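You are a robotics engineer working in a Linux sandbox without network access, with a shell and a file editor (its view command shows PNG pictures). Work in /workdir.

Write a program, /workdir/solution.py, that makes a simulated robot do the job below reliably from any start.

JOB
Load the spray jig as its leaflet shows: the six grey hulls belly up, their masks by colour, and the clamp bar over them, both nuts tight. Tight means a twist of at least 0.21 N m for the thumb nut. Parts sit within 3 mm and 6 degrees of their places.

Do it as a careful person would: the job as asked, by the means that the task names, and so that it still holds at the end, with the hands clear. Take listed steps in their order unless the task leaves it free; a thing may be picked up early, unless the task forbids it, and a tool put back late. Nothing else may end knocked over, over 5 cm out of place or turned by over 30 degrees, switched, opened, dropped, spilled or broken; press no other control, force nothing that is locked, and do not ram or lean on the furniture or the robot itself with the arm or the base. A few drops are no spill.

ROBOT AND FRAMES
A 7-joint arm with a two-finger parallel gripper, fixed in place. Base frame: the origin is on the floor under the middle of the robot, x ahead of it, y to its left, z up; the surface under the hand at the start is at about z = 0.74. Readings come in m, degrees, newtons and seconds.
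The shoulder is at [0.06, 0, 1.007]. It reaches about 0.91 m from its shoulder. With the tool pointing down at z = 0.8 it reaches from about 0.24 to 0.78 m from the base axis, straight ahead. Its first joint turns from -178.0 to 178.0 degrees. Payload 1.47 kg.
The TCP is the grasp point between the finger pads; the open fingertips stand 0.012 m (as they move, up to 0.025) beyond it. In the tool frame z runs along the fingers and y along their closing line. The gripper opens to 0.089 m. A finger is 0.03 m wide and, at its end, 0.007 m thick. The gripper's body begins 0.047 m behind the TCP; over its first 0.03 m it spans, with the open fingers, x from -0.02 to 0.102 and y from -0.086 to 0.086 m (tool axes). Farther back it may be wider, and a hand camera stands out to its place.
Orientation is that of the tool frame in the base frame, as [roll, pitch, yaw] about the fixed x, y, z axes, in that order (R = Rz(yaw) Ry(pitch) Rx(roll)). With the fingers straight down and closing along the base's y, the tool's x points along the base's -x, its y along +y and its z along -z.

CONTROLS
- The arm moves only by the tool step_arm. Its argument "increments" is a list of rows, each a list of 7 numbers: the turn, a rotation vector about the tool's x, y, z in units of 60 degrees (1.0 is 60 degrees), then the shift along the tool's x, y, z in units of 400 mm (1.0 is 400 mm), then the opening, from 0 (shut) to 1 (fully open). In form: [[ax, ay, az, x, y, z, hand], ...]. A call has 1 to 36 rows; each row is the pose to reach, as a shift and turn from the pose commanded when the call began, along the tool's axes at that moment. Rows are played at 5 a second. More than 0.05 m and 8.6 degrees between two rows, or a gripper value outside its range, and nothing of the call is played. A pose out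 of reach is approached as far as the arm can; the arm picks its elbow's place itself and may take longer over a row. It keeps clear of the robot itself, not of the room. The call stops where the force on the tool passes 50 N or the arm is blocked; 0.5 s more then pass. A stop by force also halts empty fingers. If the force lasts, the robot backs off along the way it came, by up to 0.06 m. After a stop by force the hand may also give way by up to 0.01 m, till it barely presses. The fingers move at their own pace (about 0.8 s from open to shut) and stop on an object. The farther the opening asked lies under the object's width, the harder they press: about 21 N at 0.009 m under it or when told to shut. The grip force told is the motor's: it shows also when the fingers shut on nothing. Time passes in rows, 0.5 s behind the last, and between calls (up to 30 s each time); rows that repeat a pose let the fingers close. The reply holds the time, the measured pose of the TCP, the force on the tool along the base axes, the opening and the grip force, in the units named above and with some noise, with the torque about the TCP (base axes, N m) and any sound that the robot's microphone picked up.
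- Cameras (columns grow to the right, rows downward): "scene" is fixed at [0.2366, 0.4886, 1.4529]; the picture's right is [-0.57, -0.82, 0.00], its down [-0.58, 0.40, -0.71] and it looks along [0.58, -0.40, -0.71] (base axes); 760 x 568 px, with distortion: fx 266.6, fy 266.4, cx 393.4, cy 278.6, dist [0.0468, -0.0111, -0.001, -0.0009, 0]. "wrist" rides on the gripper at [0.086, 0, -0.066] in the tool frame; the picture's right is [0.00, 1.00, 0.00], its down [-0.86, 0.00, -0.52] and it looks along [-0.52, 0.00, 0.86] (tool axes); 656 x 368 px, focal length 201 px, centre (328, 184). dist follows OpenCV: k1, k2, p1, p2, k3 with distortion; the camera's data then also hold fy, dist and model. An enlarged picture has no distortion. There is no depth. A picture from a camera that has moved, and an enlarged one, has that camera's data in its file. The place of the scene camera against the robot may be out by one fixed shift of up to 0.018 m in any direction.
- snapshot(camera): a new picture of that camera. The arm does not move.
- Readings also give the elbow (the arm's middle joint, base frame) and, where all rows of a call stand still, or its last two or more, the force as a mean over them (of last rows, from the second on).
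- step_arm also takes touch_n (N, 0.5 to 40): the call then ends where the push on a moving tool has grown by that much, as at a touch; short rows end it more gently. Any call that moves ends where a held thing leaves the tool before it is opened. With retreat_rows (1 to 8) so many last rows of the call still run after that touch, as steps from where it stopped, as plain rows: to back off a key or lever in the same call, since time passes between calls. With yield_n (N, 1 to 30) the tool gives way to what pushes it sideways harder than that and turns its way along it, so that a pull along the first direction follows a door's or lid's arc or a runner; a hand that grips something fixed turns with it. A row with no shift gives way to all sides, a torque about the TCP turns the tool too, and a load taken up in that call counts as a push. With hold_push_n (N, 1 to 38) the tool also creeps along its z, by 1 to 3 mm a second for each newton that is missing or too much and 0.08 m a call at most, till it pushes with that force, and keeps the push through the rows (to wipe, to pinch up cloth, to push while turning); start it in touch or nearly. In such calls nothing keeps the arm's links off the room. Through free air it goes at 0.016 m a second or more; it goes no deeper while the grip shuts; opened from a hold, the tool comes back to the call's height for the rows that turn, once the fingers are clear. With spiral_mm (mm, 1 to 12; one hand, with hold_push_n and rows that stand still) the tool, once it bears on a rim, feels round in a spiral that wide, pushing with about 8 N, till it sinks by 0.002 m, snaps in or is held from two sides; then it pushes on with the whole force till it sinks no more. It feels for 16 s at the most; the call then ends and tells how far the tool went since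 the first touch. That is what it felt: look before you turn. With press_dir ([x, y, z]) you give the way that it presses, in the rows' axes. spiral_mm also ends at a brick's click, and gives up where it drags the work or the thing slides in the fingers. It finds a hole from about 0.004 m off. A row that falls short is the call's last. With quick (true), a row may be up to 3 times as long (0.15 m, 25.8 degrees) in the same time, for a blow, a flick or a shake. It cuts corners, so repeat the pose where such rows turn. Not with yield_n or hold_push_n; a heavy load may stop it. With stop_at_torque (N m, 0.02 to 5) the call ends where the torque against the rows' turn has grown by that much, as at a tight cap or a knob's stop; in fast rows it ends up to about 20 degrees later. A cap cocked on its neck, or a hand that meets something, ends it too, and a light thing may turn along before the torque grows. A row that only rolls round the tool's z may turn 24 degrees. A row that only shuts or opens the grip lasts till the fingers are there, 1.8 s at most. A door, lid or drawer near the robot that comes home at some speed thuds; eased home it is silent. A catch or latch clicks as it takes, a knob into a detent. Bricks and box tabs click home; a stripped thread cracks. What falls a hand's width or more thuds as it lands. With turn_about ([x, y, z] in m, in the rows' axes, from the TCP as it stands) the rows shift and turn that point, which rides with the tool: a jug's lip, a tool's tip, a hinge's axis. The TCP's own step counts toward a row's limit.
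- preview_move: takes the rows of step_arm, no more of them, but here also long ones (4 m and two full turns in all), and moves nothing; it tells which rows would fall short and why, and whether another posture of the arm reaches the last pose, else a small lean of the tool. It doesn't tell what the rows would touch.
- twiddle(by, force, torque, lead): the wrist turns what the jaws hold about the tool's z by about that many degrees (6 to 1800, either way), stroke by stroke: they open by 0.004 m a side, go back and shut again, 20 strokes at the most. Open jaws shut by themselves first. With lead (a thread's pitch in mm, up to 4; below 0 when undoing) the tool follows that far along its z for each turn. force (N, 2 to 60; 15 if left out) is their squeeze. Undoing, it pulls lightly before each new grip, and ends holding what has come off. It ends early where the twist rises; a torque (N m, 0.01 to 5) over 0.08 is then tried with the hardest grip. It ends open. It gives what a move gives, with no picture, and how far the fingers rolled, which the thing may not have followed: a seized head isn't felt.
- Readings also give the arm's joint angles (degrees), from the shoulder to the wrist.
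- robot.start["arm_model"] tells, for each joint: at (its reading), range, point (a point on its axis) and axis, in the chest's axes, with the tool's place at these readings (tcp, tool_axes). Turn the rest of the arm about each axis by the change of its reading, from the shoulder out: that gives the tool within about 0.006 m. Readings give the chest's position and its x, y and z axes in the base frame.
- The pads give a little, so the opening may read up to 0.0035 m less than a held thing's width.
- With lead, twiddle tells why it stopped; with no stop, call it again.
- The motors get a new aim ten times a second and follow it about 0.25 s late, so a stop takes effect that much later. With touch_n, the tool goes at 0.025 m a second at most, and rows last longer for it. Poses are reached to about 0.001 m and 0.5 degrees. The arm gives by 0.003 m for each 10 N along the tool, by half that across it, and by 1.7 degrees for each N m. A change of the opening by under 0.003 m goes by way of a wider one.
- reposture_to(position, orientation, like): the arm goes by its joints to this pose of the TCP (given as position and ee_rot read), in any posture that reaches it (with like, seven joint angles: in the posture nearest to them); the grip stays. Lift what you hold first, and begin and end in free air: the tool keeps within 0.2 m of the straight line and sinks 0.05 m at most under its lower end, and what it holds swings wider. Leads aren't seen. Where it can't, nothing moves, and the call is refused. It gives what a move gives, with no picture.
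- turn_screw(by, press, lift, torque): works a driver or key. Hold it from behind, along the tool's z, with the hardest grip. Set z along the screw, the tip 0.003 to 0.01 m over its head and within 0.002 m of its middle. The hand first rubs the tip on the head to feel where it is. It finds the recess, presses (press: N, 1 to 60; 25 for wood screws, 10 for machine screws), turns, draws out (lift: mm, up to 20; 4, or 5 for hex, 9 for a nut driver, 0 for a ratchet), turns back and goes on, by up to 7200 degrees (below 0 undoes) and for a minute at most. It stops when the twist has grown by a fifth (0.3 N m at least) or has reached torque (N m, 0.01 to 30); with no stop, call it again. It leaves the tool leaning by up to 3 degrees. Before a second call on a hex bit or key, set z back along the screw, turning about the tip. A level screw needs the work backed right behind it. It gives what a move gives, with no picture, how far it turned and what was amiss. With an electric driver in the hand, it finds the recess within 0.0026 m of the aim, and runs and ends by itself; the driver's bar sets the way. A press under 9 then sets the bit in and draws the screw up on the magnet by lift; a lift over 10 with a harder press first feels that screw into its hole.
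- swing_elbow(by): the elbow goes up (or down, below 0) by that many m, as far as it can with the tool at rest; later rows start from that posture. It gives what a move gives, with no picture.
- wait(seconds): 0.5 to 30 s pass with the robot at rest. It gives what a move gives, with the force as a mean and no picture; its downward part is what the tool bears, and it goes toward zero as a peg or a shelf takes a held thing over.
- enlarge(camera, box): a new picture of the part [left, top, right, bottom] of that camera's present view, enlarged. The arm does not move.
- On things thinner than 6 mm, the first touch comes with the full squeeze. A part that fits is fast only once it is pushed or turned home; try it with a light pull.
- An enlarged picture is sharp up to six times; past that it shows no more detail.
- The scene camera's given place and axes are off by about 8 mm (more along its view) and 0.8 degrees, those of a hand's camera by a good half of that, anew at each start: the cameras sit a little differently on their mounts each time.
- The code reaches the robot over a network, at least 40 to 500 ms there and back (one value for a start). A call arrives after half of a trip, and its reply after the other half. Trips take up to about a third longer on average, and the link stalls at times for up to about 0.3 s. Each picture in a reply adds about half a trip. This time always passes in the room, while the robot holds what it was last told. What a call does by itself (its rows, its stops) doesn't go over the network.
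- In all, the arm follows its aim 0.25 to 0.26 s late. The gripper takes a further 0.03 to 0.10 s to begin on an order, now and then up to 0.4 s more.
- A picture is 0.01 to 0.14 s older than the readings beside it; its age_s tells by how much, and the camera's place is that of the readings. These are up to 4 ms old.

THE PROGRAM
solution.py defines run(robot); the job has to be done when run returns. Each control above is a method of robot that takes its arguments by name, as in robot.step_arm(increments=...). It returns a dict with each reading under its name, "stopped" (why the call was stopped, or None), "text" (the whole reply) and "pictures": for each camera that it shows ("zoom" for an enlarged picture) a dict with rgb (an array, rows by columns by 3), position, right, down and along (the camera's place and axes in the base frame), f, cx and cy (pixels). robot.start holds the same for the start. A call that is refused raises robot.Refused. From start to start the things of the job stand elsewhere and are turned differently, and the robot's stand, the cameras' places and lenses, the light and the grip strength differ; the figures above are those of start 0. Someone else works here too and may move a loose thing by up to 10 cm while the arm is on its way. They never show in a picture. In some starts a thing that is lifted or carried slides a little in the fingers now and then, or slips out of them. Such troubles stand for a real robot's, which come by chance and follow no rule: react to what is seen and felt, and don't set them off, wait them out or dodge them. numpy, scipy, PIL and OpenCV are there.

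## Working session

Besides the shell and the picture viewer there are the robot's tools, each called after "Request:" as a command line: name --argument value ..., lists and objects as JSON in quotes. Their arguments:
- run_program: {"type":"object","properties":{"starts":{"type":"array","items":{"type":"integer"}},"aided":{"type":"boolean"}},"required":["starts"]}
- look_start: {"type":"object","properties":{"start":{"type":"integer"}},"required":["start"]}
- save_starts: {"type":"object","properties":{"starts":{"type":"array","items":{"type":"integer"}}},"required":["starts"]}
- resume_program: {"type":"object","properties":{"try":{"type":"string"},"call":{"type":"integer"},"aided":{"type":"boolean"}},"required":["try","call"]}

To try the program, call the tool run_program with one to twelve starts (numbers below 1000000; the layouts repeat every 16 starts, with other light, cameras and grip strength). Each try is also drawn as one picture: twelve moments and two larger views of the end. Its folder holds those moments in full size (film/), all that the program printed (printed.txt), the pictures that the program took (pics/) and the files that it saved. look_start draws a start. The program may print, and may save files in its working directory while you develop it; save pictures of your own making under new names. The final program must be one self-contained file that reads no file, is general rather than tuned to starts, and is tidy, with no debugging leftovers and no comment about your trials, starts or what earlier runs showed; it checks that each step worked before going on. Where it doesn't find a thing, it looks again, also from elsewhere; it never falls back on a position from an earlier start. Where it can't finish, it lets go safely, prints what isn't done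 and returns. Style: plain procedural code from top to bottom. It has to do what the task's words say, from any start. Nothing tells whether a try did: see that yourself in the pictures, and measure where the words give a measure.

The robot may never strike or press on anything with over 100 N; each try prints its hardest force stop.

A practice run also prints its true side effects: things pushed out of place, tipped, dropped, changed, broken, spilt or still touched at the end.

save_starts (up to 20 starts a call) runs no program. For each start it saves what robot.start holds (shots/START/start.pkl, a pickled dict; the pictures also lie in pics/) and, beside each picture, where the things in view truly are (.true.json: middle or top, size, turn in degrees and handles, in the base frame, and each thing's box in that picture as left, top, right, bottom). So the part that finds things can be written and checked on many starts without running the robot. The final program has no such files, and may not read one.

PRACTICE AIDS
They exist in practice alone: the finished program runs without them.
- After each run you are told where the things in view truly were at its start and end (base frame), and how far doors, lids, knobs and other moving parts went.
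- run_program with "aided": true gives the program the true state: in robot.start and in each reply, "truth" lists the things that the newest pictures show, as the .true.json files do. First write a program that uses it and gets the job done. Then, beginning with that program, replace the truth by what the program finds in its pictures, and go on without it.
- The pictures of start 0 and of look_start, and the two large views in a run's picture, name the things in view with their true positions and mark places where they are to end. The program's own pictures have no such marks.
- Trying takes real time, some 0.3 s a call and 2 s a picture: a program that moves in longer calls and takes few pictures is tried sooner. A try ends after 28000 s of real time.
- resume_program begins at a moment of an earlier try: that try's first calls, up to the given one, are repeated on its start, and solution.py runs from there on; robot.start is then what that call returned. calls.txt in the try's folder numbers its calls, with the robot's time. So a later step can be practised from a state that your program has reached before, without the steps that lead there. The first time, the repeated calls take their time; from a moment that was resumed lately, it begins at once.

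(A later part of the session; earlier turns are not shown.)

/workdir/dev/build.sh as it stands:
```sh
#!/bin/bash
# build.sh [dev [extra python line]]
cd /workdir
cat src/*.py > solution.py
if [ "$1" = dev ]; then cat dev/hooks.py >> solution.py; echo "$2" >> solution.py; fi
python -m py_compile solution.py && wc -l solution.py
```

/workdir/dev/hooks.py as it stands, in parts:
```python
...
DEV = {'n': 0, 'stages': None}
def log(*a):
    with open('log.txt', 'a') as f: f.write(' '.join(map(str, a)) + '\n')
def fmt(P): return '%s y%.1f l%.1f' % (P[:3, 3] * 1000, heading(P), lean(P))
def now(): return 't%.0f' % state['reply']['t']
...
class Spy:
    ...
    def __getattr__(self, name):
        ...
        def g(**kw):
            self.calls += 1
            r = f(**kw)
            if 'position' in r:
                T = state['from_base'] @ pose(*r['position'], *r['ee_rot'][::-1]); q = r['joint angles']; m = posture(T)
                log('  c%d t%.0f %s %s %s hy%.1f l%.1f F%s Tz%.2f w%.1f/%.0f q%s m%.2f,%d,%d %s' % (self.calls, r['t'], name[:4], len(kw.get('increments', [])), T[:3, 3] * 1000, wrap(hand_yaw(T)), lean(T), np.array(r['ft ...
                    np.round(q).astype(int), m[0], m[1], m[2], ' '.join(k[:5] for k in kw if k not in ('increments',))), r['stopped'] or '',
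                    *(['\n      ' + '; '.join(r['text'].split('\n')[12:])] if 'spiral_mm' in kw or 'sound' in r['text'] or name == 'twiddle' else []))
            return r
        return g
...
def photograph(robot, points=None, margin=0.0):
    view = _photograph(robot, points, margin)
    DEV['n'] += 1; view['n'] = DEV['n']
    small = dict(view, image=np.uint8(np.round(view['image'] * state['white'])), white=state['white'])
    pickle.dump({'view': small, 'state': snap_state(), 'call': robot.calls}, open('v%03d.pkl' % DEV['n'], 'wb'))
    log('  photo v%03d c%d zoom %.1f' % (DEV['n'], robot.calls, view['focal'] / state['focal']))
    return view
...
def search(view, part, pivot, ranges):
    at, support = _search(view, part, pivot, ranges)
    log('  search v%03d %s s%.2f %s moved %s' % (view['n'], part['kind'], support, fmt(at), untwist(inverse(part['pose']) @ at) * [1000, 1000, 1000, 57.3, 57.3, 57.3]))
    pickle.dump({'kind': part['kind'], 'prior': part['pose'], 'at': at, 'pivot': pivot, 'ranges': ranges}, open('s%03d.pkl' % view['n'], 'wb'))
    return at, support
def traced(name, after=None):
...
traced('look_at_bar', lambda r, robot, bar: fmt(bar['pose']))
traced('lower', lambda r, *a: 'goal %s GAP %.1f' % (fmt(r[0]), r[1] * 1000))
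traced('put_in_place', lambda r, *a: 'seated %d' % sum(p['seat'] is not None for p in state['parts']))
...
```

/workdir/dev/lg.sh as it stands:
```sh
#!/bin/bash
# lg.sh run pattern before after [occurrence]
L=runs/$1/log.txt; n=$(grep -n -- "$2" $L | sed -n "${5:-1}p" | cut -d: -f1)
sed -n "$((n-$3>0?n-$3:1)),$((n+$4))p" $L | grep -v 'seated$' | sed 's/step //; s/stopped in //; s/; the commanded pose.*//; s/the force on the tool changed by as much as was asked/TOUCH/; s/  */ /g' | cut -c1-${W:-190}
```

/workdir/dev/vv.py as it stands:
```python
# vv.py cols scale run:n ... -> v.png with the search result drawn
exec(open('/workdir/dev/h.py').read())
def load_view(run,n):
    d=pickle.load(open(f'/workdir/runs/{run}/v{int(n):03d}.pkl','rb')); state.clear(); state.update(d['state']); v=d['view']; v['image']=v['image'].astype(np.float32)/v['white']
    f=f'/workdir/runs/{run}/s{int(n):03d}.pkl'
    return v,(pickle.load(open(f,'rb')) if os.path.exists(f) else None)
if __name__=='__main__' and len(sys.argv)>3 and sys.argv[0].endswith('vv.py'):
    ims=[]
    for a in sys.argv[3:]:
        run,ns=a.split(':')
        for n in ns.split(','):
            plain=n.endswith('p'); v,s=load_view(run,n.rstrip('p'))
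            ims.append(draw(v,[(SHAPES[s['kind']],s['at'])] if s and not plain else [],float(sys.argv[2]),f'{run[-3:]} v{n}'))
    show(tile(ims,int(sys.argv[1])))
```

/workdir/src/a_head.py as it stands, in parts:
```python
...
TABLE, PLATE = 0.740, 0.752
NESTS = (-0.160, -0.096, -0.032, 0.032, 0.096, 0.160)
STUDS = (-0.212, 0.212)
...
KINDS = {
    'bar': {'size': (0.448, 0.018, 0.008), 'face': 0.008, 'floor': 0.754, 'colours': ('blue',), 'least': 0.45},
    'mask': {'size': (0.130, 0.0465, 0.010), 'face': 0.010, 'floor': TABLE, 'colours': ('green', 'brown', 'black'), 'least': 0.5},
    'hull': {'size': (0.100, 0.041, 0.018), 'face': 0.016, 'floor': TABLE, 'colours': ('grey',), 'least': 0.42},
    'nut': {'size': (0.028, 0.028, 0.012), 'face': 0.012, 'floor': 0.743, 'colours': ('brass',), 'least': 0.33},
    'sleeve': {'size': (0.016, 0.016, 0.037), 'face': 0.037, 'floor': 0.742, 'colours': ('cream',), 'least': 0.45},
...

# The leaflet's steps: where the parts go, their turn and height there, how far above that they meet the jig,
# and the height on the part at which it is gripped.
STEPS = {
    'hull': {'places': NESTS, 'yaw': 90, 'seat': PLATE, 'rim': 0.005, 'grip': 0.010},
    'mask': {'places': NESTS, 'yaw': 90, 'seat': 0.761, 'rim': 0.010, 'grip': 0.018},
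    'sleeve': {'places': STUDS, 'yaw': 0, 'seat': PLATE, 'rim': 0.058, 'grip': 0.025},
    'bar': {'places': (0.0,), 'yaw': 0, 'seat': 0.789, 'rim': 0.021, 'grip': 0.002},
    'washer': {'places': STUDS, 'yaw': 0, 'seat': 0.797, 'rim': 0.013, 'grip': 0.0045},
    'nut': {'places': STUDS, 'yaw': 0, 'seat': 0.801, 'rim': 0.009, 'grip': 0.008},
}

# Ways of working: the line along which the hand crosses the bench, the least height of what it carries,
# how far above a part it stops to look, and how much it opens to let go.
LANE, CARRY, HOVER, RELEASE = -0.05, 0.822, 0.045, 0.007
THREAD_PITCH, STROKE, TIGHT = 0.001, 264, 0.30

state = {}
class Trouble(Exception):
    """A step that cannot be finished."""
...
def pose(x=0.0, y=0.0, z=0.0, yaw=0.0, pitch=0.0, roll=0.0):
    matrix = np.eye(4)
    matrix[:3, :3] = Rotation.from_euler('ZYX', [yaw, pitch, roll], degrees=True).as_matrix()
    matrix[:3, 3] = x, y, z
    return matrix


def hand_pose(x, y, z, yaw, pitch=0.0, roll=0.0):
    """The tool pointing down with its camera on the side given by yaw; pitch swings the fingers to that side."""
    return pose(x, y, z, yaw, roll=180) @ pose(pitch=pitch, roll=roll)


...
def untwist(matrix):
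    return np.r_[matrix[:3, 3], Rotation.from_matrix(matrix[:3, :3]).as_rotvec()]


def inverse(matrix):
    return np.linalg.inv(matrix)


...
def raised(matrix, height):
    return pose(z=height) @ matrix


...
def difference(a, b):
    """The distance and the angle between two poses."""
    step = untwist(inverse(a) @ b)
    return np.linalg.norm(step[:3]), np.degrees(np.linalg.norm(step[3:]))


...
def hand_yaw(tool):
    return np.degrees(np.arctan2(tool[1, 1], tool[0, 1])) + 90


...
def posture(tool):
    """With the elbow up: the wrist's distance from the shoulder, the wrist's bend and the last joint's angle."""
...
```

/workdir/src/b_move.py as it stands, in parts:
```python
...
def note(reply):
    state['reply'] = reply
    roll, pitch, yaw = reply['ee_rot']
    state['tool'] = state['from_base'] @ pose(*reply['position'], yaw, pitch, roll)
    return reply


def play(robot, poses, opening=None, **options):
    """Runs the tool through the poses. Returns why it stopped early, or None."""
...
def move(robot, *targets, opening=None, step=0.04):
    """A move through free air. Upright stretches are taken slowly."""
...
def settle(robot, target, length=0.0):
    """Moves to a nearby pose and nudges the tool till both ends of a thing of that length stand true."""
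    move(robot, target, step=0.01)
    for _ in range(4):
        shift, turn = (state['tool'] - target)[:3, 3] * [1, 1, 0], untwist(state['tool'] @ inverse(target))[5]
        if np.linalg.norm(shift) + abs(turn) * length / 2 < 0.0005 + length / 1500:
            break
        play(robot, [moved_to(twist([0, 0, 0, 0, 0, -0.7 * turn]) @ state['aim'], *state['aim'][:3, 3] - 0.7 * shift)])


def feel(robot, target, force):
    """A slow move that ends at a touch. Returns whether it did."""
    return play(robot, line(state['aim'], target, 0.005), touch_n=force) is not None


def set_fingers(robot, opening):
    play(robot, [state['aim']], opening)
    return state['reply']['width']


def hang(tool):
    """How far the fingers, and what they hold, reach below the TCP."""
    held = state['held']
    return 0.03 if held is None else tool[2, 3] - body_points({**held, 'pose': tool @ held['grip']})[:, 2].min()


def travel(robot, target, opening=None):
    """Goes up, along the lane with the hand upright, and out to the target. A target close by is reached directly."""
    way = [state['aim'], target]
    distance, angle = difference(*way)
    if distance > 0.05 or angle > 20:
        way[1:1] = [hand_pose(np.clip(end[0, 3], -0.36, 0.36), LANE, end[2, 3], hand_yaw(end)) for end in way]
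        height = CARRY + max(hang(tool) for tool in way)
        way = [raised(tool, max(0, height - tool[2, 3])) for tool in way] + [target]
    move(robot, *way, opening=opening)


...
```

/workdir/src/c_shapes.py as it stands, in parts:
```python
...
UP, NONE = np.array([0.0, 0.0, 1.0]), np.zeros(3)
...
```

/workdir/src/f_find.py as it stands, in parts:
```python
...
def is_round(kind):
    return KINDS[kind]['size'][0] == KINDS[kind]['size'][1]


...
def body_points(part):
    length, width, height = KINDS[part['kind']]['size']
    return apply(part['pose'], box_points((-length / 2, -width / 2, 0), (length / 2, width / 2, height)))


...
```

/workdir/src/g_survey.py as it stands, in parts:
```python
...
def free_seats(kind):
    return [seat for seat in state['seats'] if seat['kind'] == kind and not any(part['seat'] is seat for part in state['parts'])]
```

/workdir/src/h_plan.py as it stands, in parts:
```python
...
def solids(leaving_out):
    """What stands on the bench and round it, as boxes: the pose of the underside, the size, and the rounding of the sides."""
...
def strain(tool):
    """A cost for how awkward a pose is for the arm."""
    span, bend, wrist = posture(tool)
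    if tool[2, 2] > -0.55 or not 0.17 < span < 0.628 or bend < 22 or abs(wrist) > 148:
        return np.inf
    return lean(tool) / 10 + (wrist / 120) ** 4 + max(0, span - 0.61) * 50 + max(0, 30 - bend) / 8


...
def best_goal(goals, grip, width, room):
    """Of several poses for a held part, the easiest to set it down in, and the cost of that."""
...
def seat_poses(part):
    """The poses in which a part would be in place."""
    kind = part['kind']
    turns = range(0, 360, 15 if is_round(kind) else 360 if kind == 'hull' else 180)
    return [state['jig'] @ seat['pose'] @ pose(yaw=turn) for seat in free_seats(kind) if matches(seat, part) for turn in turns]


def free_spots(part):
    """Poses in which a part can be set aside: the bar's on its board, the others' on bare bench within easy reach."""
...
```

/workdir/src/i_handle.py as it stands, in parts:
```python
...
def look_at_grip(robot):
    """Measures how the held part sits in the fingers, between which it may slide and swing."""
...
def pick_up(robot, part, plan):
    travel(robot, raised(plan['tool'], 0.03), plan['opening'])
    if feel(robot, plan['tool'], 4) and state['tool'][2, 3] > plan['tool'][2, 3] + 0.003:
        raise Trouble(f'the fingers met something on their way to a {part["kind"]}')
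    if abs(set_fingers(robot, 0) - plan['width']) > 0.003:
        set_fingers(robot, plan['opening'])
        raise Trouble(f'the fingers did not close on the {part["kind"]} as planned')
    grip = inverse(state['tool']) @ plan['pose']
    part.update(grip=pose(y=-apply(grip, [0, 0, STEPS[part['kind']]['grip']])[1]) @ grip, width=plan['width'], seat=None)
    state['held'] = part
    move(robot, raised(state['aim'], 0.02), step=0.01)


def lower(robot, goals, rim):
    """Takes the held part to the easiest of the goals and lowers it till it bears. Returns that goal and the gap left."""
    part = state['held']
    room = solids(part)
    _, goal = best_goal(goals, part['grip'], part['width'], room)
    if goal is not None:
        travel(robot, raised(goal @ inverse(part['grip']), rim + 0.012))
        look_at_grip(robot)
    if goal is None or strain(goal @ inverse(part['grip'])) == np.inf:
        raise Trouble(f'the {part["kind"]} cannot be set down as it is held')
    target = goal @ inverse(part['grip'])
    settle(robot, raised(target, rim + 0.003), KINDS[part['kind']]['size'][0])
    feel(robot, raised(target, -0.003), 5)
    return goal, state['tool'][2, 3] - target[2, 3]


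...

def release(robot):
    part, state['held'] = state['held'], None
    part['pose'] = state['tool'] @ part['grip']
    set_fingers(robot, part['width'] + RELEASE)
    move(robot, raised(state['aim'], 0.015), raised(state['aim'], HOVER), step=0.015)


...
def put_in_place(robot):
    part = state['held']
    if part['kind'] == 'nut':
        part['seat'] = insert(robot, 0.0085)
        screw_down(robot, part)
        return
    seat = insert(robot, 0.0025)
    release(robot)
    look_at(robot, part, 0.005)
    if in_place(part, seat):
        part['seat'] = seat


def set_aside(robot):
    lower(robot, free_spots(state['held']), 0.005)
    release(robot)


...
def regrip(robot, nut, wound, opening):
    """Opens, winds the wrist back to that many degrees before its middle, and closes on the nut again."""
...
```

```bash
cd /workdir && dev/lg.sh 012_start107 'TROUBLE lower' 8 2 2; echo; dev/lg.sh 012_start107 'TROUBLE lower' 8 2 3; echo; sed -n '560,584p;642,648p;736,805p' runs/012_start107/log.txt | grep -v 'seated$' | sed 's/step //; s/stopped in //; s/; the commanded pose.*//; s/the force on the tool changed by as much as was asked/TOUCH/; s/  */ /g; s/ q\[.*\] m/ m/; s/chest position.*\]\]//' | cut -c1-150 | grep -v '^>'
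```

```text
> pick_up t437
 c232 t438 2 [272.3 103. 809. ] hy-3.5 l0.1 F[0.2 0.7 0.1] Tz0.02 w31.6/0 q[ -3 42 -42 96 33 55 36] m0.51,48,56 
 c233 t440 7 [272.6 102.9 778.7] hy-3.5 l0.1 F[-0.2 -1. -1.5] Tz0.02 w31.6/0 q[ -5 44 -40 97 35 52 35] m0.51,45,56 touch 
 c234 t441 1 [272.6 103. 778.9] hy-3.5 l0.1 F[-0.2 -0.2 -0.8] Tz0.04 w18.2/19 q[ -5 44 -40 97 35 52 35] m0.51,45,56 
 c235 t443 4 [272.7 103.7 799.1] hy-3.5 l0.1 F[ 0.2 0.3 -1. ] Tz0.00 w18.2/20 q[ -4 42 -41 97 33 54 36] m0.51,47,56 
> put_in_place t443
> lower t443
 c236 t445 35 [273.7 -41.1 861. ] hy-3.4 l0.4 F[-0.1 -1. 0. ] Tz0.04 w0.3/14 q[ 6 18 -56 123 20 49 31] m0.42,46,45 row 9: the held thing left the tool
TROUBLE lower a move was cut short: row 9: the held thing left the tool
TROUBLE put_in_place a move was cut short: row 9: the held thing left the tool
> let_go t445

> pick_up t610
 c318 t612 3 [-262.5 2.4 814.8] hy104.9 l0.4 F[-0.1 0.3 0.6] Tz0.00 w28.9/0 q[ 28 4 -2 141 0 35 11] m0.34,35,11 
 c319 t615 7 [-262.6 2.2 784.9] hy105.0 l0.4 F[-0.6 0.9 0. ] Tz-0.01 w28.9/0 q[ 28 8 -2 142 0 30 11] m0.33,29,11 touch 
 c320 t616 1 [-262.6 2.2 785.1] hy105.0 l0.6 F[ 0.2 -0.5 0.4] Tz-0.01 w15.8/20 q[ 28 8 -2 142 1 29 10] m0.33,29,10 
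 c321 t617 4 [-262.7 1.9 804.6] hy105.0 l0.6 F[-0.3 0.5 -0.6] Tz-0.02 w15.8/20 q[ 28 5 -2 142 0 33 11] m0.33,32,10 
> put_in_place t617
> lower t617
 c322 t620 11 [-207.2 -35.4 868.1] hy105.0 l0.2 F[-1.3 0. 0. ] Tz-0.02 w0.0/16 q[ 25 -14 -5 149 -1 45 6] m0.30,44,5 row 9: the held thing left the tool
TROUBLE lower a move was cut short: row 9: the held thing left the tool
TROUBLE put_in_place a move was cut short: row 9: the held thing left the tool
> let_go t620

< choose seating_plan sleeve cream [ 145.1 -218.2 750. ] y-86.5 l90.0 tool [ 145.3 -212.3 774. ] y-91.9 l40.0 hy268 open 29
 c302 t577 33 [ 145.7 -212.3 819.3] hy-92.2 l39.9 F[ 1. -0.2 -0.5] Tz0.02 w29.9/0 m0.18,42,47 
 photo v073 c303 zoom 4.7
 search v073 sleeve s0.58 [ 146.2 -219.4 747.3] y90.9 l89.8 moved [ 2.7 -1.2 -1.1 -2.9 -0.2 0. ]
 search v073 sleeve s0.58 [ 146.2 -219.5 747.4] y1.6 l89.8 moved [ -0.1 -0. -0.1 -0. 0. -14.3]
 c304 t581 2 [ 146.5 -213.4 801.3] hy-88.9 l40.2 F[-0.3 0.6 -0.4] Tz0.00 w28.2/0 m0.19,42,39 
 c305 t583 6 [ 146.6 -213.9 771.5] hy-89.0 l40.2 F[ 0.3 -0.2 0.5] Tz0.00 w28.2/0 m0.20,40,29 touch 
 c306 t584 1 [ 146.4 -213.8 771.5] hy-88.9 l40.2 F[-0.6 0.3 1.1] Tz0.00 w16.2/20 m0.20,40,29 
 c307 t585 4 [ 145.8 -214. 791.2] hy-88.9 l40.2 F[-0.2 -0.5 -1.1] Tz-0.01 w16.2/20 m0.19,41,36 
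 c308 t593 36 [231.4 -50.3 867.7] hy127.1 l0.1 F[ 0.1 -0.2 0.4] Tz0.00 w16.2/20 m0.39,46,-82 
 c309 t596 10 [234.5 -18.3 854.1] hy135.4 l50.1 F[-0.2 -0.4 0.2] Tz0.02 w16.2/20 m0.44,71,-138 
 photo v074 c310 zoom 5.7
 search v074 sleeve s0.79 [218. -2.2 822.3] y150.3 l0.7 moved [-0.5 0.1 -0.3 0. -0.5 -0. ]
 c311 t597 2 [233.4 -18.1 844.4] hy135.5 l49.5 F[ 0. -0.3 0. ] Tz-0.02 w16.2/20 m0.44,69,-139 
 c312 t601 13 [233.8 -17.7 783.5] hy135.4 l49.6 F[-0.2 0.7 0.7] Tz0.03 w16.2/20 m0.45,64,-145 touch row 13: TOUCH
< lower goal [217.2 -1.6 752. ] y150.2 l0.0 GAP -0.3
 c313 t602 1 [233.8 -17.7 783.5] hy135.4 l49.6 F[ 0.5 -0.5 -0.1] Tz-0.01 w23.1/0 m0.45,64,-145 
 c314 t604 6 [233.5 -18.9 827.9] hy135.4 l49.6 F[ 0.7 0.3 -0.1] Tz0.00 w23.1/0 m0.44,68,-140 
 photo v075 c315 zoom 6.0
 search v075 sleeve s0.48 [217.5 -1.7 751.5] y150.2 l0.1 moved [-0.4 0.4 -0.2 0.2 -0. 0. ]
 search v075 sleeve s0.48 [217.5 -1.7 751.5] y150.2 l0.2 moved [ 0.1 -0. -0. 0. -0.1 -0. ]
< put_in_place seated 13
< choose seating_plan sleeve cream [-266.5 3.7 750. ] y-132.6 l90.0 tool [-274. 4.4 773.8] y119.7 l51.6 hy103 open 29
 c339 t658 23 [-274.5 4.6 818.6] hy102.8 l51.5 F[-0.4 0. -0.4] Tz-0.01 w30.5/0 m0.27,32,134 
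 photo v082 c340 zoom 5.0
 search v082 sleeve s0.53 [-265.4 3.4 748.8] y-74.9 l88.2 moved [ 1.2 -1. -0.5 -2.3 1.8 -0. ]
 search v082 sleeve s0.53 [-265.4 3.4 748.6] y3.8 l88.2 moved [ 0.2 -0.1 0. -0. -0.1 -9. ]
TROUBLE choose no sleeve can be reached
< choose seating_plan sleeve cream [-265.9 3.6 750. ] y108.0 l90.0 tool [-273.5 4.2 773.8] y120.4 l51.6 hy103 open 29
 c373 t743 23 [-272.7 4.2 819.5] hy103.4 l51.5 F[-0.7 0.1 -0.5] Tz0.00 w30.5/0 m0.27,32,134 
 photo v094 c374 zoom 5.0
 search v094 sleeve s0.54 [-265.6 3.6 748.2] y-75.9 l88.5 moved [ 1.8 -0.3 -0.1 -1.5 1.5 -0. ]
 search v094 sleeve s0.54 [-265.6 3.6 748.3] y-75.9 l88.5 moved [-0. 0. -0. -0. 0. -0.]
 c375 t746 2 [-273.1 4.2 804.3] hy105.1 l50.3 F[ 0.1 -0.2 0. ] Tz0.01 w29.1/0 m0.27,32,136 
 c376 t748 7 [-273.5 4.9 773.3] hy105.1 l50.3 F[-0.5 0.2 -0.4] Tz0.01 w29.1/0 m0.28,36,143 touch 
 c377 t749 1 [-273.4 5.1 773.3] hy105.1 l50.3 F[ 0. 0.6 -0.5] Tz0.03 w16.1/20 m0.28,36,143 
 c378 t751 4 [-273.1 4.2 793.1] hy105.1 l50.3 F[ 0.3 -0.1 -0.5] Tz-0.04 w16.1/20 m0.28,33,139 
 c379 t755 20 [-219.7 20. 855.7] hy120.4 l40.0 F[-0.3 0.4 0.8] Tz-0.02 w16.1/20 m0.51,92,-6 
 photo v095 c380 zoom 4.5
 search v095 sleeve s0.53 [-208.1 -2. 821.3] y-74.7 l3.4 moved [-0.8 -1.1 0.1 -2.1 -2.6 -0.1]
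 c381 t757 2 [-219.8 17.8 847.9] hy120.2 l38.2 F[-0.1 0.6 -0.2] Tz-0.01 w16.1/20 m0.50,88,-3 
 c382 t758 1 [-219.7 16.9 847.8] hy120.2 l38.1 F[0.6 0.6 0. ] Tz0.02 w16.1/20 m0.50,88,-3 
 c383 t760 13 [-220. 18.3 806.5] hy120.4 l38.0 F[0.9 0. 0.3] Tz0.01 w16.1/20 m0.50,83,-3 touch row 10: TOUCH
< lower goal [-206.8 -2.9 752. ] y-74.8 l0.0 GAP 19.6
 c384 t780 2 [-221.3 17.8 785.3] hy121.4 l40.1 F[-1.6 -6.3 7.2] Tz0.12 w16.1/20 m0.50,83,-2 hold_ spira press 
 
 c385 t781 1 [-221.2 17.7 785.2] hy121.4 l40.1 F[ 0.2 -0.7 -0.6] Tz-0.02 w23.3/0 m0.50,83,-2 
 c386 t783 6 [-225.2 16.7 827.7] hy121.4 l39.6 F[-0.2 -0.3 -0.1] Tz0.02 w23.3/0 m0.51,87,-3 
 photo v096 c387 zoom 5.5
 search v096 sleeve s0.59 [-206.3 -3.5 751.8] y-73.8 l0.3 moved [ 0.8 0.9 0.5 -0.6 1.6 -0. ]
 search v096 sleeve s0.59 [-206.3 -3.6 751.8] y-73.8 l0.3 moved [ 0. 0. -0. -0. 0. -0.]
< put_in_place seated 14
 c388 t788 17 [ -2.8 -101.4 976.2] hy89.8 l0.4 F[0.4 0.5 0.1] Tz0.00 w89.1/0 m0.29,70,-17 
 c389 t789 1 [ -2.8 -101.3 976.2] hy89.8 l0.4 F[ 0.1 -0.3 -0.2] Tz-0.01 w89.1/0 m0.29,70,-17 
 photo v097 c390 zoom 6.0
 photo v098 c391 zoom 5.9
< follow_jig jig [ 5.2 -2.3] 0.18
< choose seating_plan bar blue [ 32.3 -105.9 753.7] y0.3 l0.0 tool [ 32.3 -105.9 775.9] y0.3 l0.0 hy0 open 31
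 c392 t790 2 [ 32.2 -107.3 968.8] hy89.8 l0.4 F[ 0. -0.9 0. ] Tz0.00 w89.1/0 m0.29,68,-24 
 c393 t791 1 [ 32. -107.4 968.8] hy89.8 l0.4 F[-0.6 -1.4 -0.4] Tz0.00 w89.1/0 m0.29,68,-24 
 photo v099 c394 zoom 6.0
 photo v100 c395 zoom 6.0
< look_at_bar [ 32.5 -106.1 753.3] y0.2 l0.0
 c396 t796 18 [ 31.4 -107.2 804.9] hy0.2 l0.2 F[1.2 0.4 0.2] Tz0.00 w30.9/0 m0.21,31,65 
 c397 t798 6 [ 32.2 -106.3 775.4] hy0.2 l0.2 F[ 0.8 -0.1 -0.7] Tz0.02 w30.9/0 m0.21,23,65 touch 
 c398 t799 1 [ 32.1 -106.5 775.4] hy0.2 l0.2 F[ 0.3 -0.3 -0.5] Tz0.04 w18.3/20 m0.21,23,65 
 c399 t801 4 [ 32.1 -106.5 795.8] hy0.2 l0.2 F[-0.2 -1. -1.1] Tz0.01 w18.3/20 m0.21,29,65 
 c400 t803 9 [ 5.4 -2.8 843.6] hy0.2 l0.2 F[ 0.2 -0.3 -1.7] Tz0.02 w18.3/19 m0.31,39,75 
 photo v101 c401 zoom 1.0
 search v101 bar s0.73 [ 5.7 -2.7 821.8] y0.2 l0.3 moved [-0. -0.2 0.3 0. -0.2 -0. ]
 c402 t805 2 [ 5.4 -2.2 835. ] hy0.2 l0.2 F[-0.1 0. -2.6] Tz-0.02 w18.3/19 m0.31,38,75 
 c403 t807 6 [ 5. -1.6 814.1] hy0.3 l0.6 F[-1.5 0.6 1. ] Tz0.04 w18.3/20 m0.30,34,74 touch row 6: TOUCH
< lower goal [ 5.2 -2.3 789. ] y0.2 l0.0 GAP 3.3
 c404 t816 2 [ 3.7 -1.9 809.5] hy0.8 l2.5 F[-0.6 0.5 -0.3] Tz-0.25 w18.3/21 m0.30,33,80 hold_ spira press row 2: it sank and bears again, or is held f
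 ; row 2: it sank and bears again, or is held from two sides
 c405 t817 1 [ 3.8 -1.4 809.5] hy0.8 l2.5 F[-0.3 0.4 -0.3] Tz-0.02 w25.2/0 m0.30,33,80 
 c406 t819 6 [ 3.8 -1.4 854.7] hy0.8 l2.5 F[ 0. -0.2 -0.2] Tz0.01 w25.2/0 m0.31,41,79 
 photo v102 c407 zoom 1.1
 search v102 bar s0.82 [ 5.1 -2.2 791.6] y0.5 l1.9 moved [ 0.2 -0. 3.9 -0. 1. -0.3]
< put_in_place seated 14
< choose seating_plan bar blue [ 5.1 -2.2 791.6] y0.5 l1.9 tool [ 4.8 -2. 814.3] y0.5 l1.9 hy1 open 31
 c408 t823 17 [ 4.7 -2.4 969.6] hy90.2 l0.3 F[-0.2 -0.2 -0.3] Tz0.01 w89.1/0 m0.36,62,-13 
 c409 t824 1 [ 4.7 -2.4 969.5] hy90.2 l0.3 F[ 0.2 -0.1 0. ] Tz0.00 w89.1/0 m0.36,62,-13 
 photo v103 c410 zoom 6.0
 photo v104 c411 zoom 6.0
TROUBLE look_at_bar the bar is not where it was
```

```bash
cd /workdir && dev/lg.sh 012_start110 'TROUBLE' 8 2 1; echo; dev/lg.sh 012_start110 'TROUBLE.*sit' 14 2 1; echo;  dev/lg.sh 012_start110 'TROUBLE.*close' 14 2 1; grep -A22 '< survey' runs/012_start110/log.txt | tail -24 | grep -v 'seated$' | cut -c1-100
```

```text
> pick_up t258
 c153 t260 2 [311.6 -80.2 809.4] hy-6.2 l0.1 F[ 0.1 -0.5 0.9] Tz0.04 w29.4/0 q[ 10 32 -13 102 9 48 44] m0.50,47,49 
 c154 t262 7 [310.8 -79.6 777.8] hy-6.2 l0.1 F[ 0.4 -0.8 -0.1] Tz0.03 w29.4/0 q[ 9 35 -12 102 10 44 43] m0.50,43,49 touch 
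 c155 t263 1 [310.9 -79.4 778. ] hy-6.7 l0.1 F[ 0. -0.7 0.7] Tz-0.03 w16.2/28 q[ 9 35 -12 102 10 44 44] m0.50,43,50 
 c156 t265 4 [310.6 -79.5 798.3] hy-6.7 l0.1 F[0.7 0.1 1.7] Tz-0.01 w0.0/20 q[ 10 33 -13 102 10 46 44] m0.50,46,50 
> put_in_place t265
> lower t265
 c157 t265 21 [310.8 -79.2 798.7] hy-6.7 l0.1 F[-0.1 0.4 0.5] Tz0.01 w0.0/20 q[ 10 33 -13 102 10 46 44] m0.50,46,50 row 1: the held thing left the tool
TROUBLE lower a move was cut short: row 1: the held thing left the tool
TROUBLE put_in_place a move was cut short: row 1: the held thing left the tool
> let_go t265

 c236 t400 22 [324.7 204.3 827.6] hy-88.0 l39.8 F[0. 1. 0.4] Tz-0.02 w31.2/0 q[ 4 62 7 59 34 33 115] m0.62,35,111 
 photo v054 c237 zoom 2.4
 search v054 mask s0.80 [326.3 210.6 740.3] y1.7 l0.3 moved [ 0.1 -0.4 0.3 0.3 0. 0. ]
> pick_up t400
 c238 t402 2 [326.3 204.3 813.1] hy-88.0 l40.3 F[-1.2 0. -0.6] Tz0.02 w31.2/0 q[ 4 63 8 58 35 32 113] m0.62,34,109 
 c239 t404 7 [327.5 205.8 783. ] hy-88.0 l40.3 F[-0.5 0.6 -0.2] Tz0.03 w31.2/0 q[ 4 68 9 55 36 31 112] m0.62,33,107 touch 
 c240 t405 1 [327.2 205.4 782. ] hy-88.5 l40.3 F[-0.2 0.5 -0.2] Tz0.02 w18.2/28 q[ 4 67 9 56 36 30 112] m0.62,32,107 
 c241 t406 4 [327.3 205.2 802.6] hy-88.5 l40.3 F[ 0.2 -0.3 -1.8] Tz0.00 w18.2/28 q[ 4 65 8 57 35 31 113] m0.62,33,109 
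> put_in_place t406
> lower t406
 c242 t414 36 [-69.3 -49.7 871.4] hy123.0 l0.4 F[ 0.3 0.1 -0.4] Tz0.00 w18.2/28 q[ 22 0 18 134 0 46 -38] m0.37,46,-37 
 c243 t418 15 [-175.4 2.2 822.5] hy179.9 l39.9 F[ 0.8 0.3 -0.9] Tz0.01 w18.2/28 q[ 47 29 24 110 -49 74 -37] m0.47,67,-42 
 photo v055 c244 zoom 2.2
 search v055 mask s0.00 [-176.5 2. 771.8] y-89.9 l15.8 moved [ 0. -5.7 -9. -15.8 -0.1 -0. ]
TROUBLE lower the mask does not sit as it should in the fingers
TROUBLE put_in_place the mask does not sit as it should in the fingers
> let_go t418

 photo v080 c343 zoom 6.0
< follow_jig jig [-10.8 4.1] 0.28
> load t568
> choose t568
< choose seating_plan washer grey [ -35.4 -161.4 750.2] y0.0 l0.0 tool [ -35.4 -161.4 774.9] y90.0 l0.0 hy90 open 35
 c344 t573 12 [ -35.7 -162.2 817.5] hy90.1 l0.1 F[-0.6 -0.6 0.1] Tz-0.02 w35.5/0 q[ 11 -13 22 158 8 35 -19] m0.25,34,-12 
 photo v081 c345 zoom 6.0
 search v081 washer s0.69 [ -35. -159.6 753.3] y-0.0 l0.2 moved [ 0.4 1.8 3. -0.1 0.2 0. ]
 search v081 washer s0.69 [ -35. -159.6 753.2] y-0.0 l0.2 moved [ 0. -0. -0. -0. -0. 0.]
> pick_up t573
 c346 t575 2 [ -35.2 -159.6 808.1] hy90.0 l0.4 F[ 0.1 -0.4 0.4] Tz0.02 w35.5/0 q[ 11 -10 23 158 8 32 -19] m0.25,31,-13 
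 c347 t577 7 [ -35.7 -159. 779.9] hy90.0 l0.3 F[-0.1 -0.8 0.4] Tz0.01 w35.5/0 q[ 10 -4 23 158 5 25 -16] m0.25,25,-13 touch 
 c348 t579 1 [ -35.6 -159.1 781.3] hy90.0 l0.3 F[-0.4 -0.4 0.9] Tz-0.01 w0.0/23 q[ 10 -4 24 158 4 26 -15] m0.25,26,-12 row 1: the held thing left the tool
 c349 t580 1 [ -35.5 -159.2 781.2] hy90.0 l0.3 F[ 0.3 -0.6 -0.2] Tz0.01 w34.7/0 q[ 10 -4 24 158 4 26 -15] m0.25,26,-12 
TROUBLE pick_up the fingers did not close on the washer as planned
> let_go t580
 c350 t582 1 [ -35.6 -159.1 781.3] hy90.0 l0.3 F[-0.2 0. 0.1] Tz0.01 w39.1/0 q[ 10 -4 24 158 4 26 -15] m0.25,26,-12 
--
< survey board [ -10.6 -133.6  740. ] y0.3 l0.0 
      nut brass s0.77 [ 111.6 -152.5  738.8] y0.0 l0.0 
      nut brass s0.73 [-158.5 -170.5  743.1] y0.0 l0.0 
> choose t849
TROUBLE choose no loose washer was found
TROUBLE load the washer step could not be finished
> let_go t849
```

```bash
cd /workdir && grep -n 'photo\|< survey' runs/012_start110/log.txt | sed -n '/v081/,+6p'; python dev/vv.py 2 1 012_start110:55,81,85p 012_start107:102
```

```text
616:  photo v081 c345 zoom 6.0
631:  photo v082 c354 zoom 5.9
632:  photo v083 c355 zoom 6.0
637:  photo v084 c358 zoom 1.8
640:  photo v085 c361 zoom 1.6
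643:  photo v086 c364 zoom 1.8
644:< survey board [ -10.6 -133.6  740. ] y0.3 l0.0 
```

View /workdir/v.png

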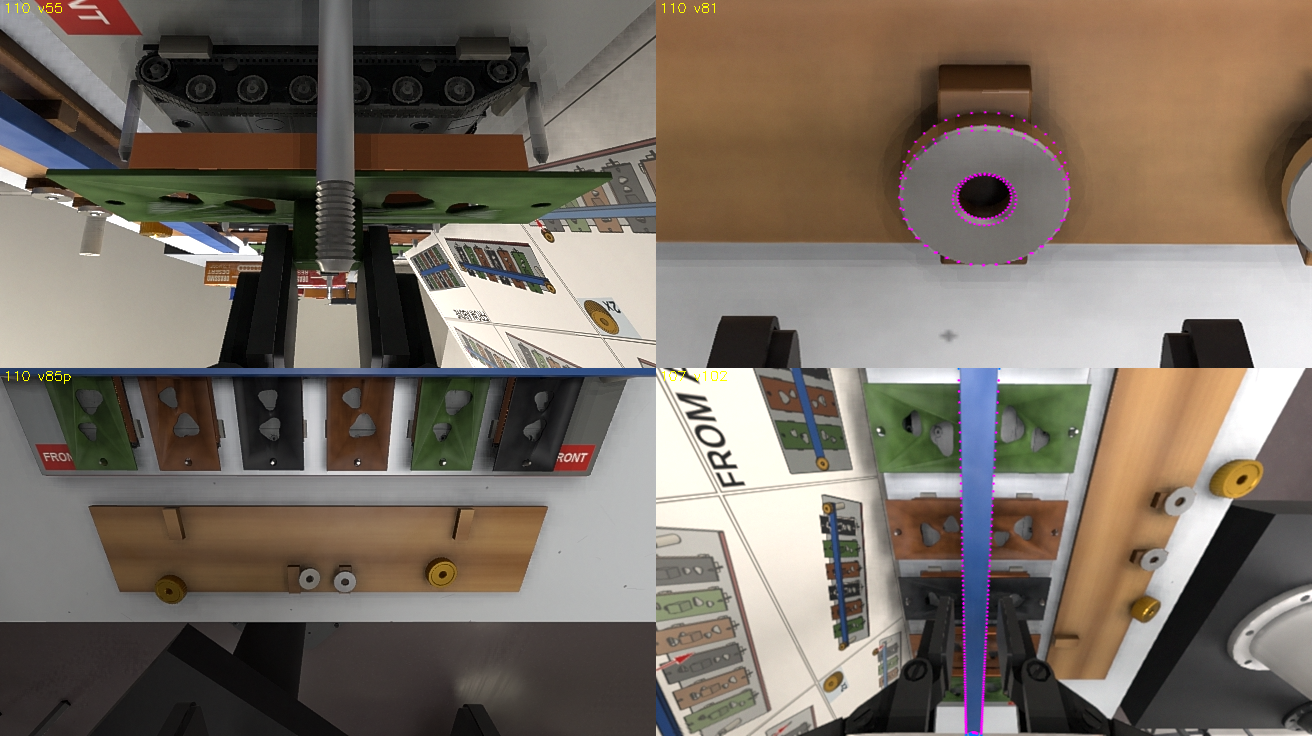

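```bash
cd /workdir && cp -r src src_v1 && python - <<'EOF'
def sub(p,a,b):
    s=open(p).read(); assert s.count(a)==1,(p,a,s.count(a)); open(p,'w').write(s.replace(a,b))
# steps: allowed gap, lanes
sub('src/a_head.py',"""# The leaflet's steps: where the parts go, their turn and height there, how far above that they meet the jig,
# and the height on the part at which it is gripped.
STEPS = {
    'hull': {'places': NESTS, 'yaw': 90, 'seat': PLATE, 'rim': 0.005, 'grip': 0.010},
    'mask': {'places': NESTS, 'yaw': 90, 'seat': 0.761, 'rim': 0.010, 'grip': 0.018},
    'sleeve': {'places': STUDS, 'yaw': 0, 'seat': PLATE, 'rim': 0.058, 'grip': 0.025},
    'bar': {'places': (0.0,), 'yaw': 0, 'seat': 0.789, 'rim': 0.021, 'grip': 0.002},
    'washer': {'places': STUDS, 'yaw': 0, 'seat': 0.797, 'rim': 0.013, 'grip': 0.0045},
    'nut': {'places': STUDS, 'yaw': 0, 'seat': 0.801, 'rim': 0.009, 'grip': 0.008},
}

# Ways of working: the line along which the hand crosses the bench, the least height of what it carries,
# how far above a part it stops to look, and how much it opens to let go.
LANE, CARRY, HOVER, RELEASE = -0.05, 0.822, 0.045, 0.007
""","""# The leaflet's steps: where the parts go, their turn and height there, how far above that they meet the jig,
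# the gap at which they may be let go, and the height on the part at which it is gripped.
STEPS = {
    'hull': {'places': NESTS, 'yaw': 90, 'seat': PLATE, 'rim': 0.005, 'gap': 0.002, 'grip': 0.010},
    'mask': {'places': NESTS, 'yaw': 90, 'seat': 0.761, 'rim': 0.010, 'gap': 0.0025, 'grip': 0.018},
    'sleeve': {'places': STUDS, 'yaw': 0, 'seat': PLATE, 'rim': 0.058, 'gap': 0.010, 'grip': 0.025},
    'bar': {'places': (0.0,), 'yaw': 0, 'seat': 0.789, 'rim': 0.021, 'gap': 0.005, 'grip': 0.002},
    'washer': {'places': STUDS, 'yaw': 0, 'seat': 0.797, 'rim': 0.013, 'gap': 0.005, 'grip': 0.0025},
    'nut': {'places': STUDS, 'yaw': 0, 'seat': 0.801, 'rim': 0.009, 'gap': 0.0085, 'grip': 0.008},
}

# Ways of working: the least height of what the hand carries, how far above a part it stops to look,
# and how much it opens to let go.
CARRY, HOVER, RELEASE = 0.822, 0.045, 0.007
""")
sub('src/b_move.py','''    """Goes up, along the lane with the hand upright, and out to the target. A target close by is reached directly."""
    way = [state['aim'], target]
    distance, angle = difference(*way)
    if distance > 0.05 or angle > 20:
        way[1:1] = [hand_pose(np.clip(end[0, 3], -0.36, 0.36), LANE, end[2, 3], hand_yaw(end)) for end in way]
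        height = CARRY + max(hang(tool) for tool in way)
        way = [raised(tool, max(0, height - tool[2, 3])) for tool in way] + [target]
    move(robot, *way, opening=opening)
''','''    """Goes up, along the bench with the hand upright, and out to the target. A target close by is reached directly.
    Small parts go slowly and in front of the jig, so that they cannot fall between its nests."""
    way, held = [state['aim'], target], state['held']
    small = held is not None and is_round(held['kind'])
    distance, angle = difference(*way)
    if distance > 0.05 or angle > 20:
        lane = -0.12 if small else -0.05 if held is None or held['kind'] == 'bar' else 0.0
        way[1:1] = [hand_pose(np.clip(end[0, 3], -0.36, 0.36), lane, end[2, 3], hand_yaw(end)) for end in way]
        height = CARRY + max(hang(tool) for tool in way)
        way = [raised(tool, max(0, height - tool[2, 3])) for tool in way] + [target]
    move(robot, *way, opening=opening, step=0.025 if small else 0.04)
''')
sub('src/b_move.py','''    """Moves to a nearby pose and nudges the tool till both ends of a thing of that length stand true."""
    move(robot, target, step=0.01)
    for _ in range(4):
        shift, turn = (state['tool'] - target)[:3, 3] * [1, 1, 0], untwist(state['tool'] @ inverse(target))[5]
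        if np.linalg.norm(shift) + abs(turn) * length / 2 < 0.0005 + length / 1500:
            break
''','''    """Feels its way to a nearby pose and nudges the tool till both ends of a thing of that length stand true."""
    if feel(robot, target, 5) and state['tool'][2, 3] > target[2, 3] + 0.003:
        raise Trouble('something is in the way of the hand')
    for _ in range(4):
        shift, turn = (state['tool'] - target)[:3, 3], untwist(state['tool'] @ inverse(target))[5]
        if np.linalg.norm(shift) + abs(turn) * length / 2 < 0.0008 + length / 1500:
            break
''')
sub('src/i_handle.py','''    if feel(robot, plan['tool'], 4) and state['tool'][2, 3] > plan['tool'][2, 3] + 0.003:
        raise Trouble(f'the fingers met something on their way to a {part["kind"]}')
''','''    settle(robot, plan['tool'])
''')
s=open('src/i_handle.py').read()
a=s.index('def lower('); b=s.index('def release(')
s=s[:a]+'''def gap_over(goal):
    return (state['tool'] @ state['held']['grip'] - goal)[2, 3]


def lower(robot, goals, rim, allowed):
    """Takes the held part to the easiest of the goals, which it returns, and lowers it till it bears.
    If it sticks too high, it is pushed a few times: each stop leaves the hand where the part has led it."""
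    part = state['held']
    _, goal = best_goal(goals, part['grip'], part['width'], solids(part))
    if goal is not None:
        travel(robot, raised(goal @ inverse(part['grip']), rim + 0.012))
        look_at_grip(robot)
    if goal is None or strain(goal @ inverse(part['grip'])) == np.inf:
        raise Trouble(f'the {part["kind"]} cannot be set down as it is held')
    settle(robot, raised(goal @ inverse(part['grip']), rim + 0.003), KINDS[part['kind']]['size'][0])
    for force in (5, 8, 8, 8):
        feel(robot, raised(state['aim'], -gap_over(goal) - 0.003), force)
        if gap_over(goal) < allowed:
            break
    return goal


def insert(robot):
    """Lowers the held part into a seat, which it returns. If the part stays on a rim, it feels round for the way in."""
    part = state['held']
    goals, step = seat_poses(part), STEPS[part['kind']]
    for attempt in range(4):
        goal = lower(robot, goals, step['rim'], step['gap'])
        if attempt and gap_over(goal) > step['gap']:
            play(robot, [state['aim']] * 2, hold_push_n=8, spiral_mm=3, press_dir=(state['aim'][:3, :3].T @ -UP).tolist())
            state['aim'] = state['tool']
        if gap_over(goal) < step['gap']:
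            return min(free_seats(part['kind']), key=lambda seat: difference(state['jig'] @ seat['pose'], goal)[0])
        goals = [goal]
    raise Trouble(f'a {part["kind"]} would not go into its place')


'''+s[b:]
s=s.replace("insert(robot, 0.0085)","insert(robot)").replace("insert(robot, 0.0025)","insert(robot)").replace("free_spots(state['held']), 0.005)","free_spots(state['held']), 0.005, np.inf)")
open('src/i_handle.py','w').write(s)
sub('dev/hooks.py',"traced('lower', lambda r, *a: 'goal %s GAP %.1f' % (fmt(r[0]), r[1] * 1000))","traced('lower', lambda r, *a: 'goal %s GAP %.1f' % (fmt(r), gap_over(r) * 1000))")
sub('dev/hooks.py',"'; '.join(r['text'].split('\\n')[12:])]","'; '.join(l for l in r['text'].split('\\n') if not l.startswith(('t:', 'position', 'ee_rot', 'ft_force', 'torque', 'width', 'finger_force', 'joint angles', 'elbow', 'chest')))]")
EOF
cat > dev/nutexp.py <<'EOF'
DEV['stages'] = ('sleeve', 'bar', 'washer', 'nut'); DEV['nuts'] = 0
def nut_height(robot, nut, seat):
    nut['pose'] = raised(seat, 0.003)
    nut['pose'], s = search(photograph(robot, body_points(nut), 0.008), nut, seat, (0.001, 0.001, 0.006, 0, 0, 0))
    return nut['pose'][2, 3] - seat[2, 3]
def screw_down(robot, nut):
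    DEV['nuts'] += 1
    seat = state['jig'] @ nut['seat']['pose']
    log('> screw_down', now())
    for stroke in range(3 if DEV['nuts'] == 1 else 14):
        angle = STROKE / 2 - posture(state['aim'])[2]
        count = int(angle / 20) + 1
        stopped = play(robot, [state['aim'] @ pose(yaw=angle * (k + 1) / count) for k in range(count)], hold_push_n=3, stop_at_torque=0.12)
        state.update(aim=state['tool'], held=None)
        set_fingers(robot, nut['width'] + 0.01)
        h = nut_height(robot, nut, seat); log('HEIGHT %.2f' % (h * 1000))
        if h < 0.0007 or (DEV['nuts'] == 1 and stroke == 2): break
        regrip(robot, nut, STROKE / 2, nut['width'] - 0.004)
    regrip(robot, nut, 0, nut['width'] - 0.004)
    for k in range(4):
        r = note(robot.twiddle(by=1440, force=15 if DEV['nuts'] == 1 else 40, torque=0.3, lead=1)); state['aim'] = state['tool']; state['opening'] = r['width']
        log('KEYS', {k: v for k, v in r.items() if k not in ('text', 'pictures', 'joint angles', 'elbow', 'chest position', 'chest axes', 'position', 'ee_rot')})
        h = nut_height(robot, nut, seat); log('HEIGHT %.2f' % (h * 1000))
        if h < 0.0005 and k: break
    set_fingers(robot, nut['width'] + 0.01)
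    move(robot, raised(state['aim'], HOVER))
def put_in_place(robot, _p=put_in_place):
    part = state['held']
    if part['kind'] != 'bar': return _p(robot)
    part['seat'] = insert(robot); release(robot)
EOF
dev/build.sh dev "$(cat dev/nutexp.py)"
```

```text
1315 solution.py
```

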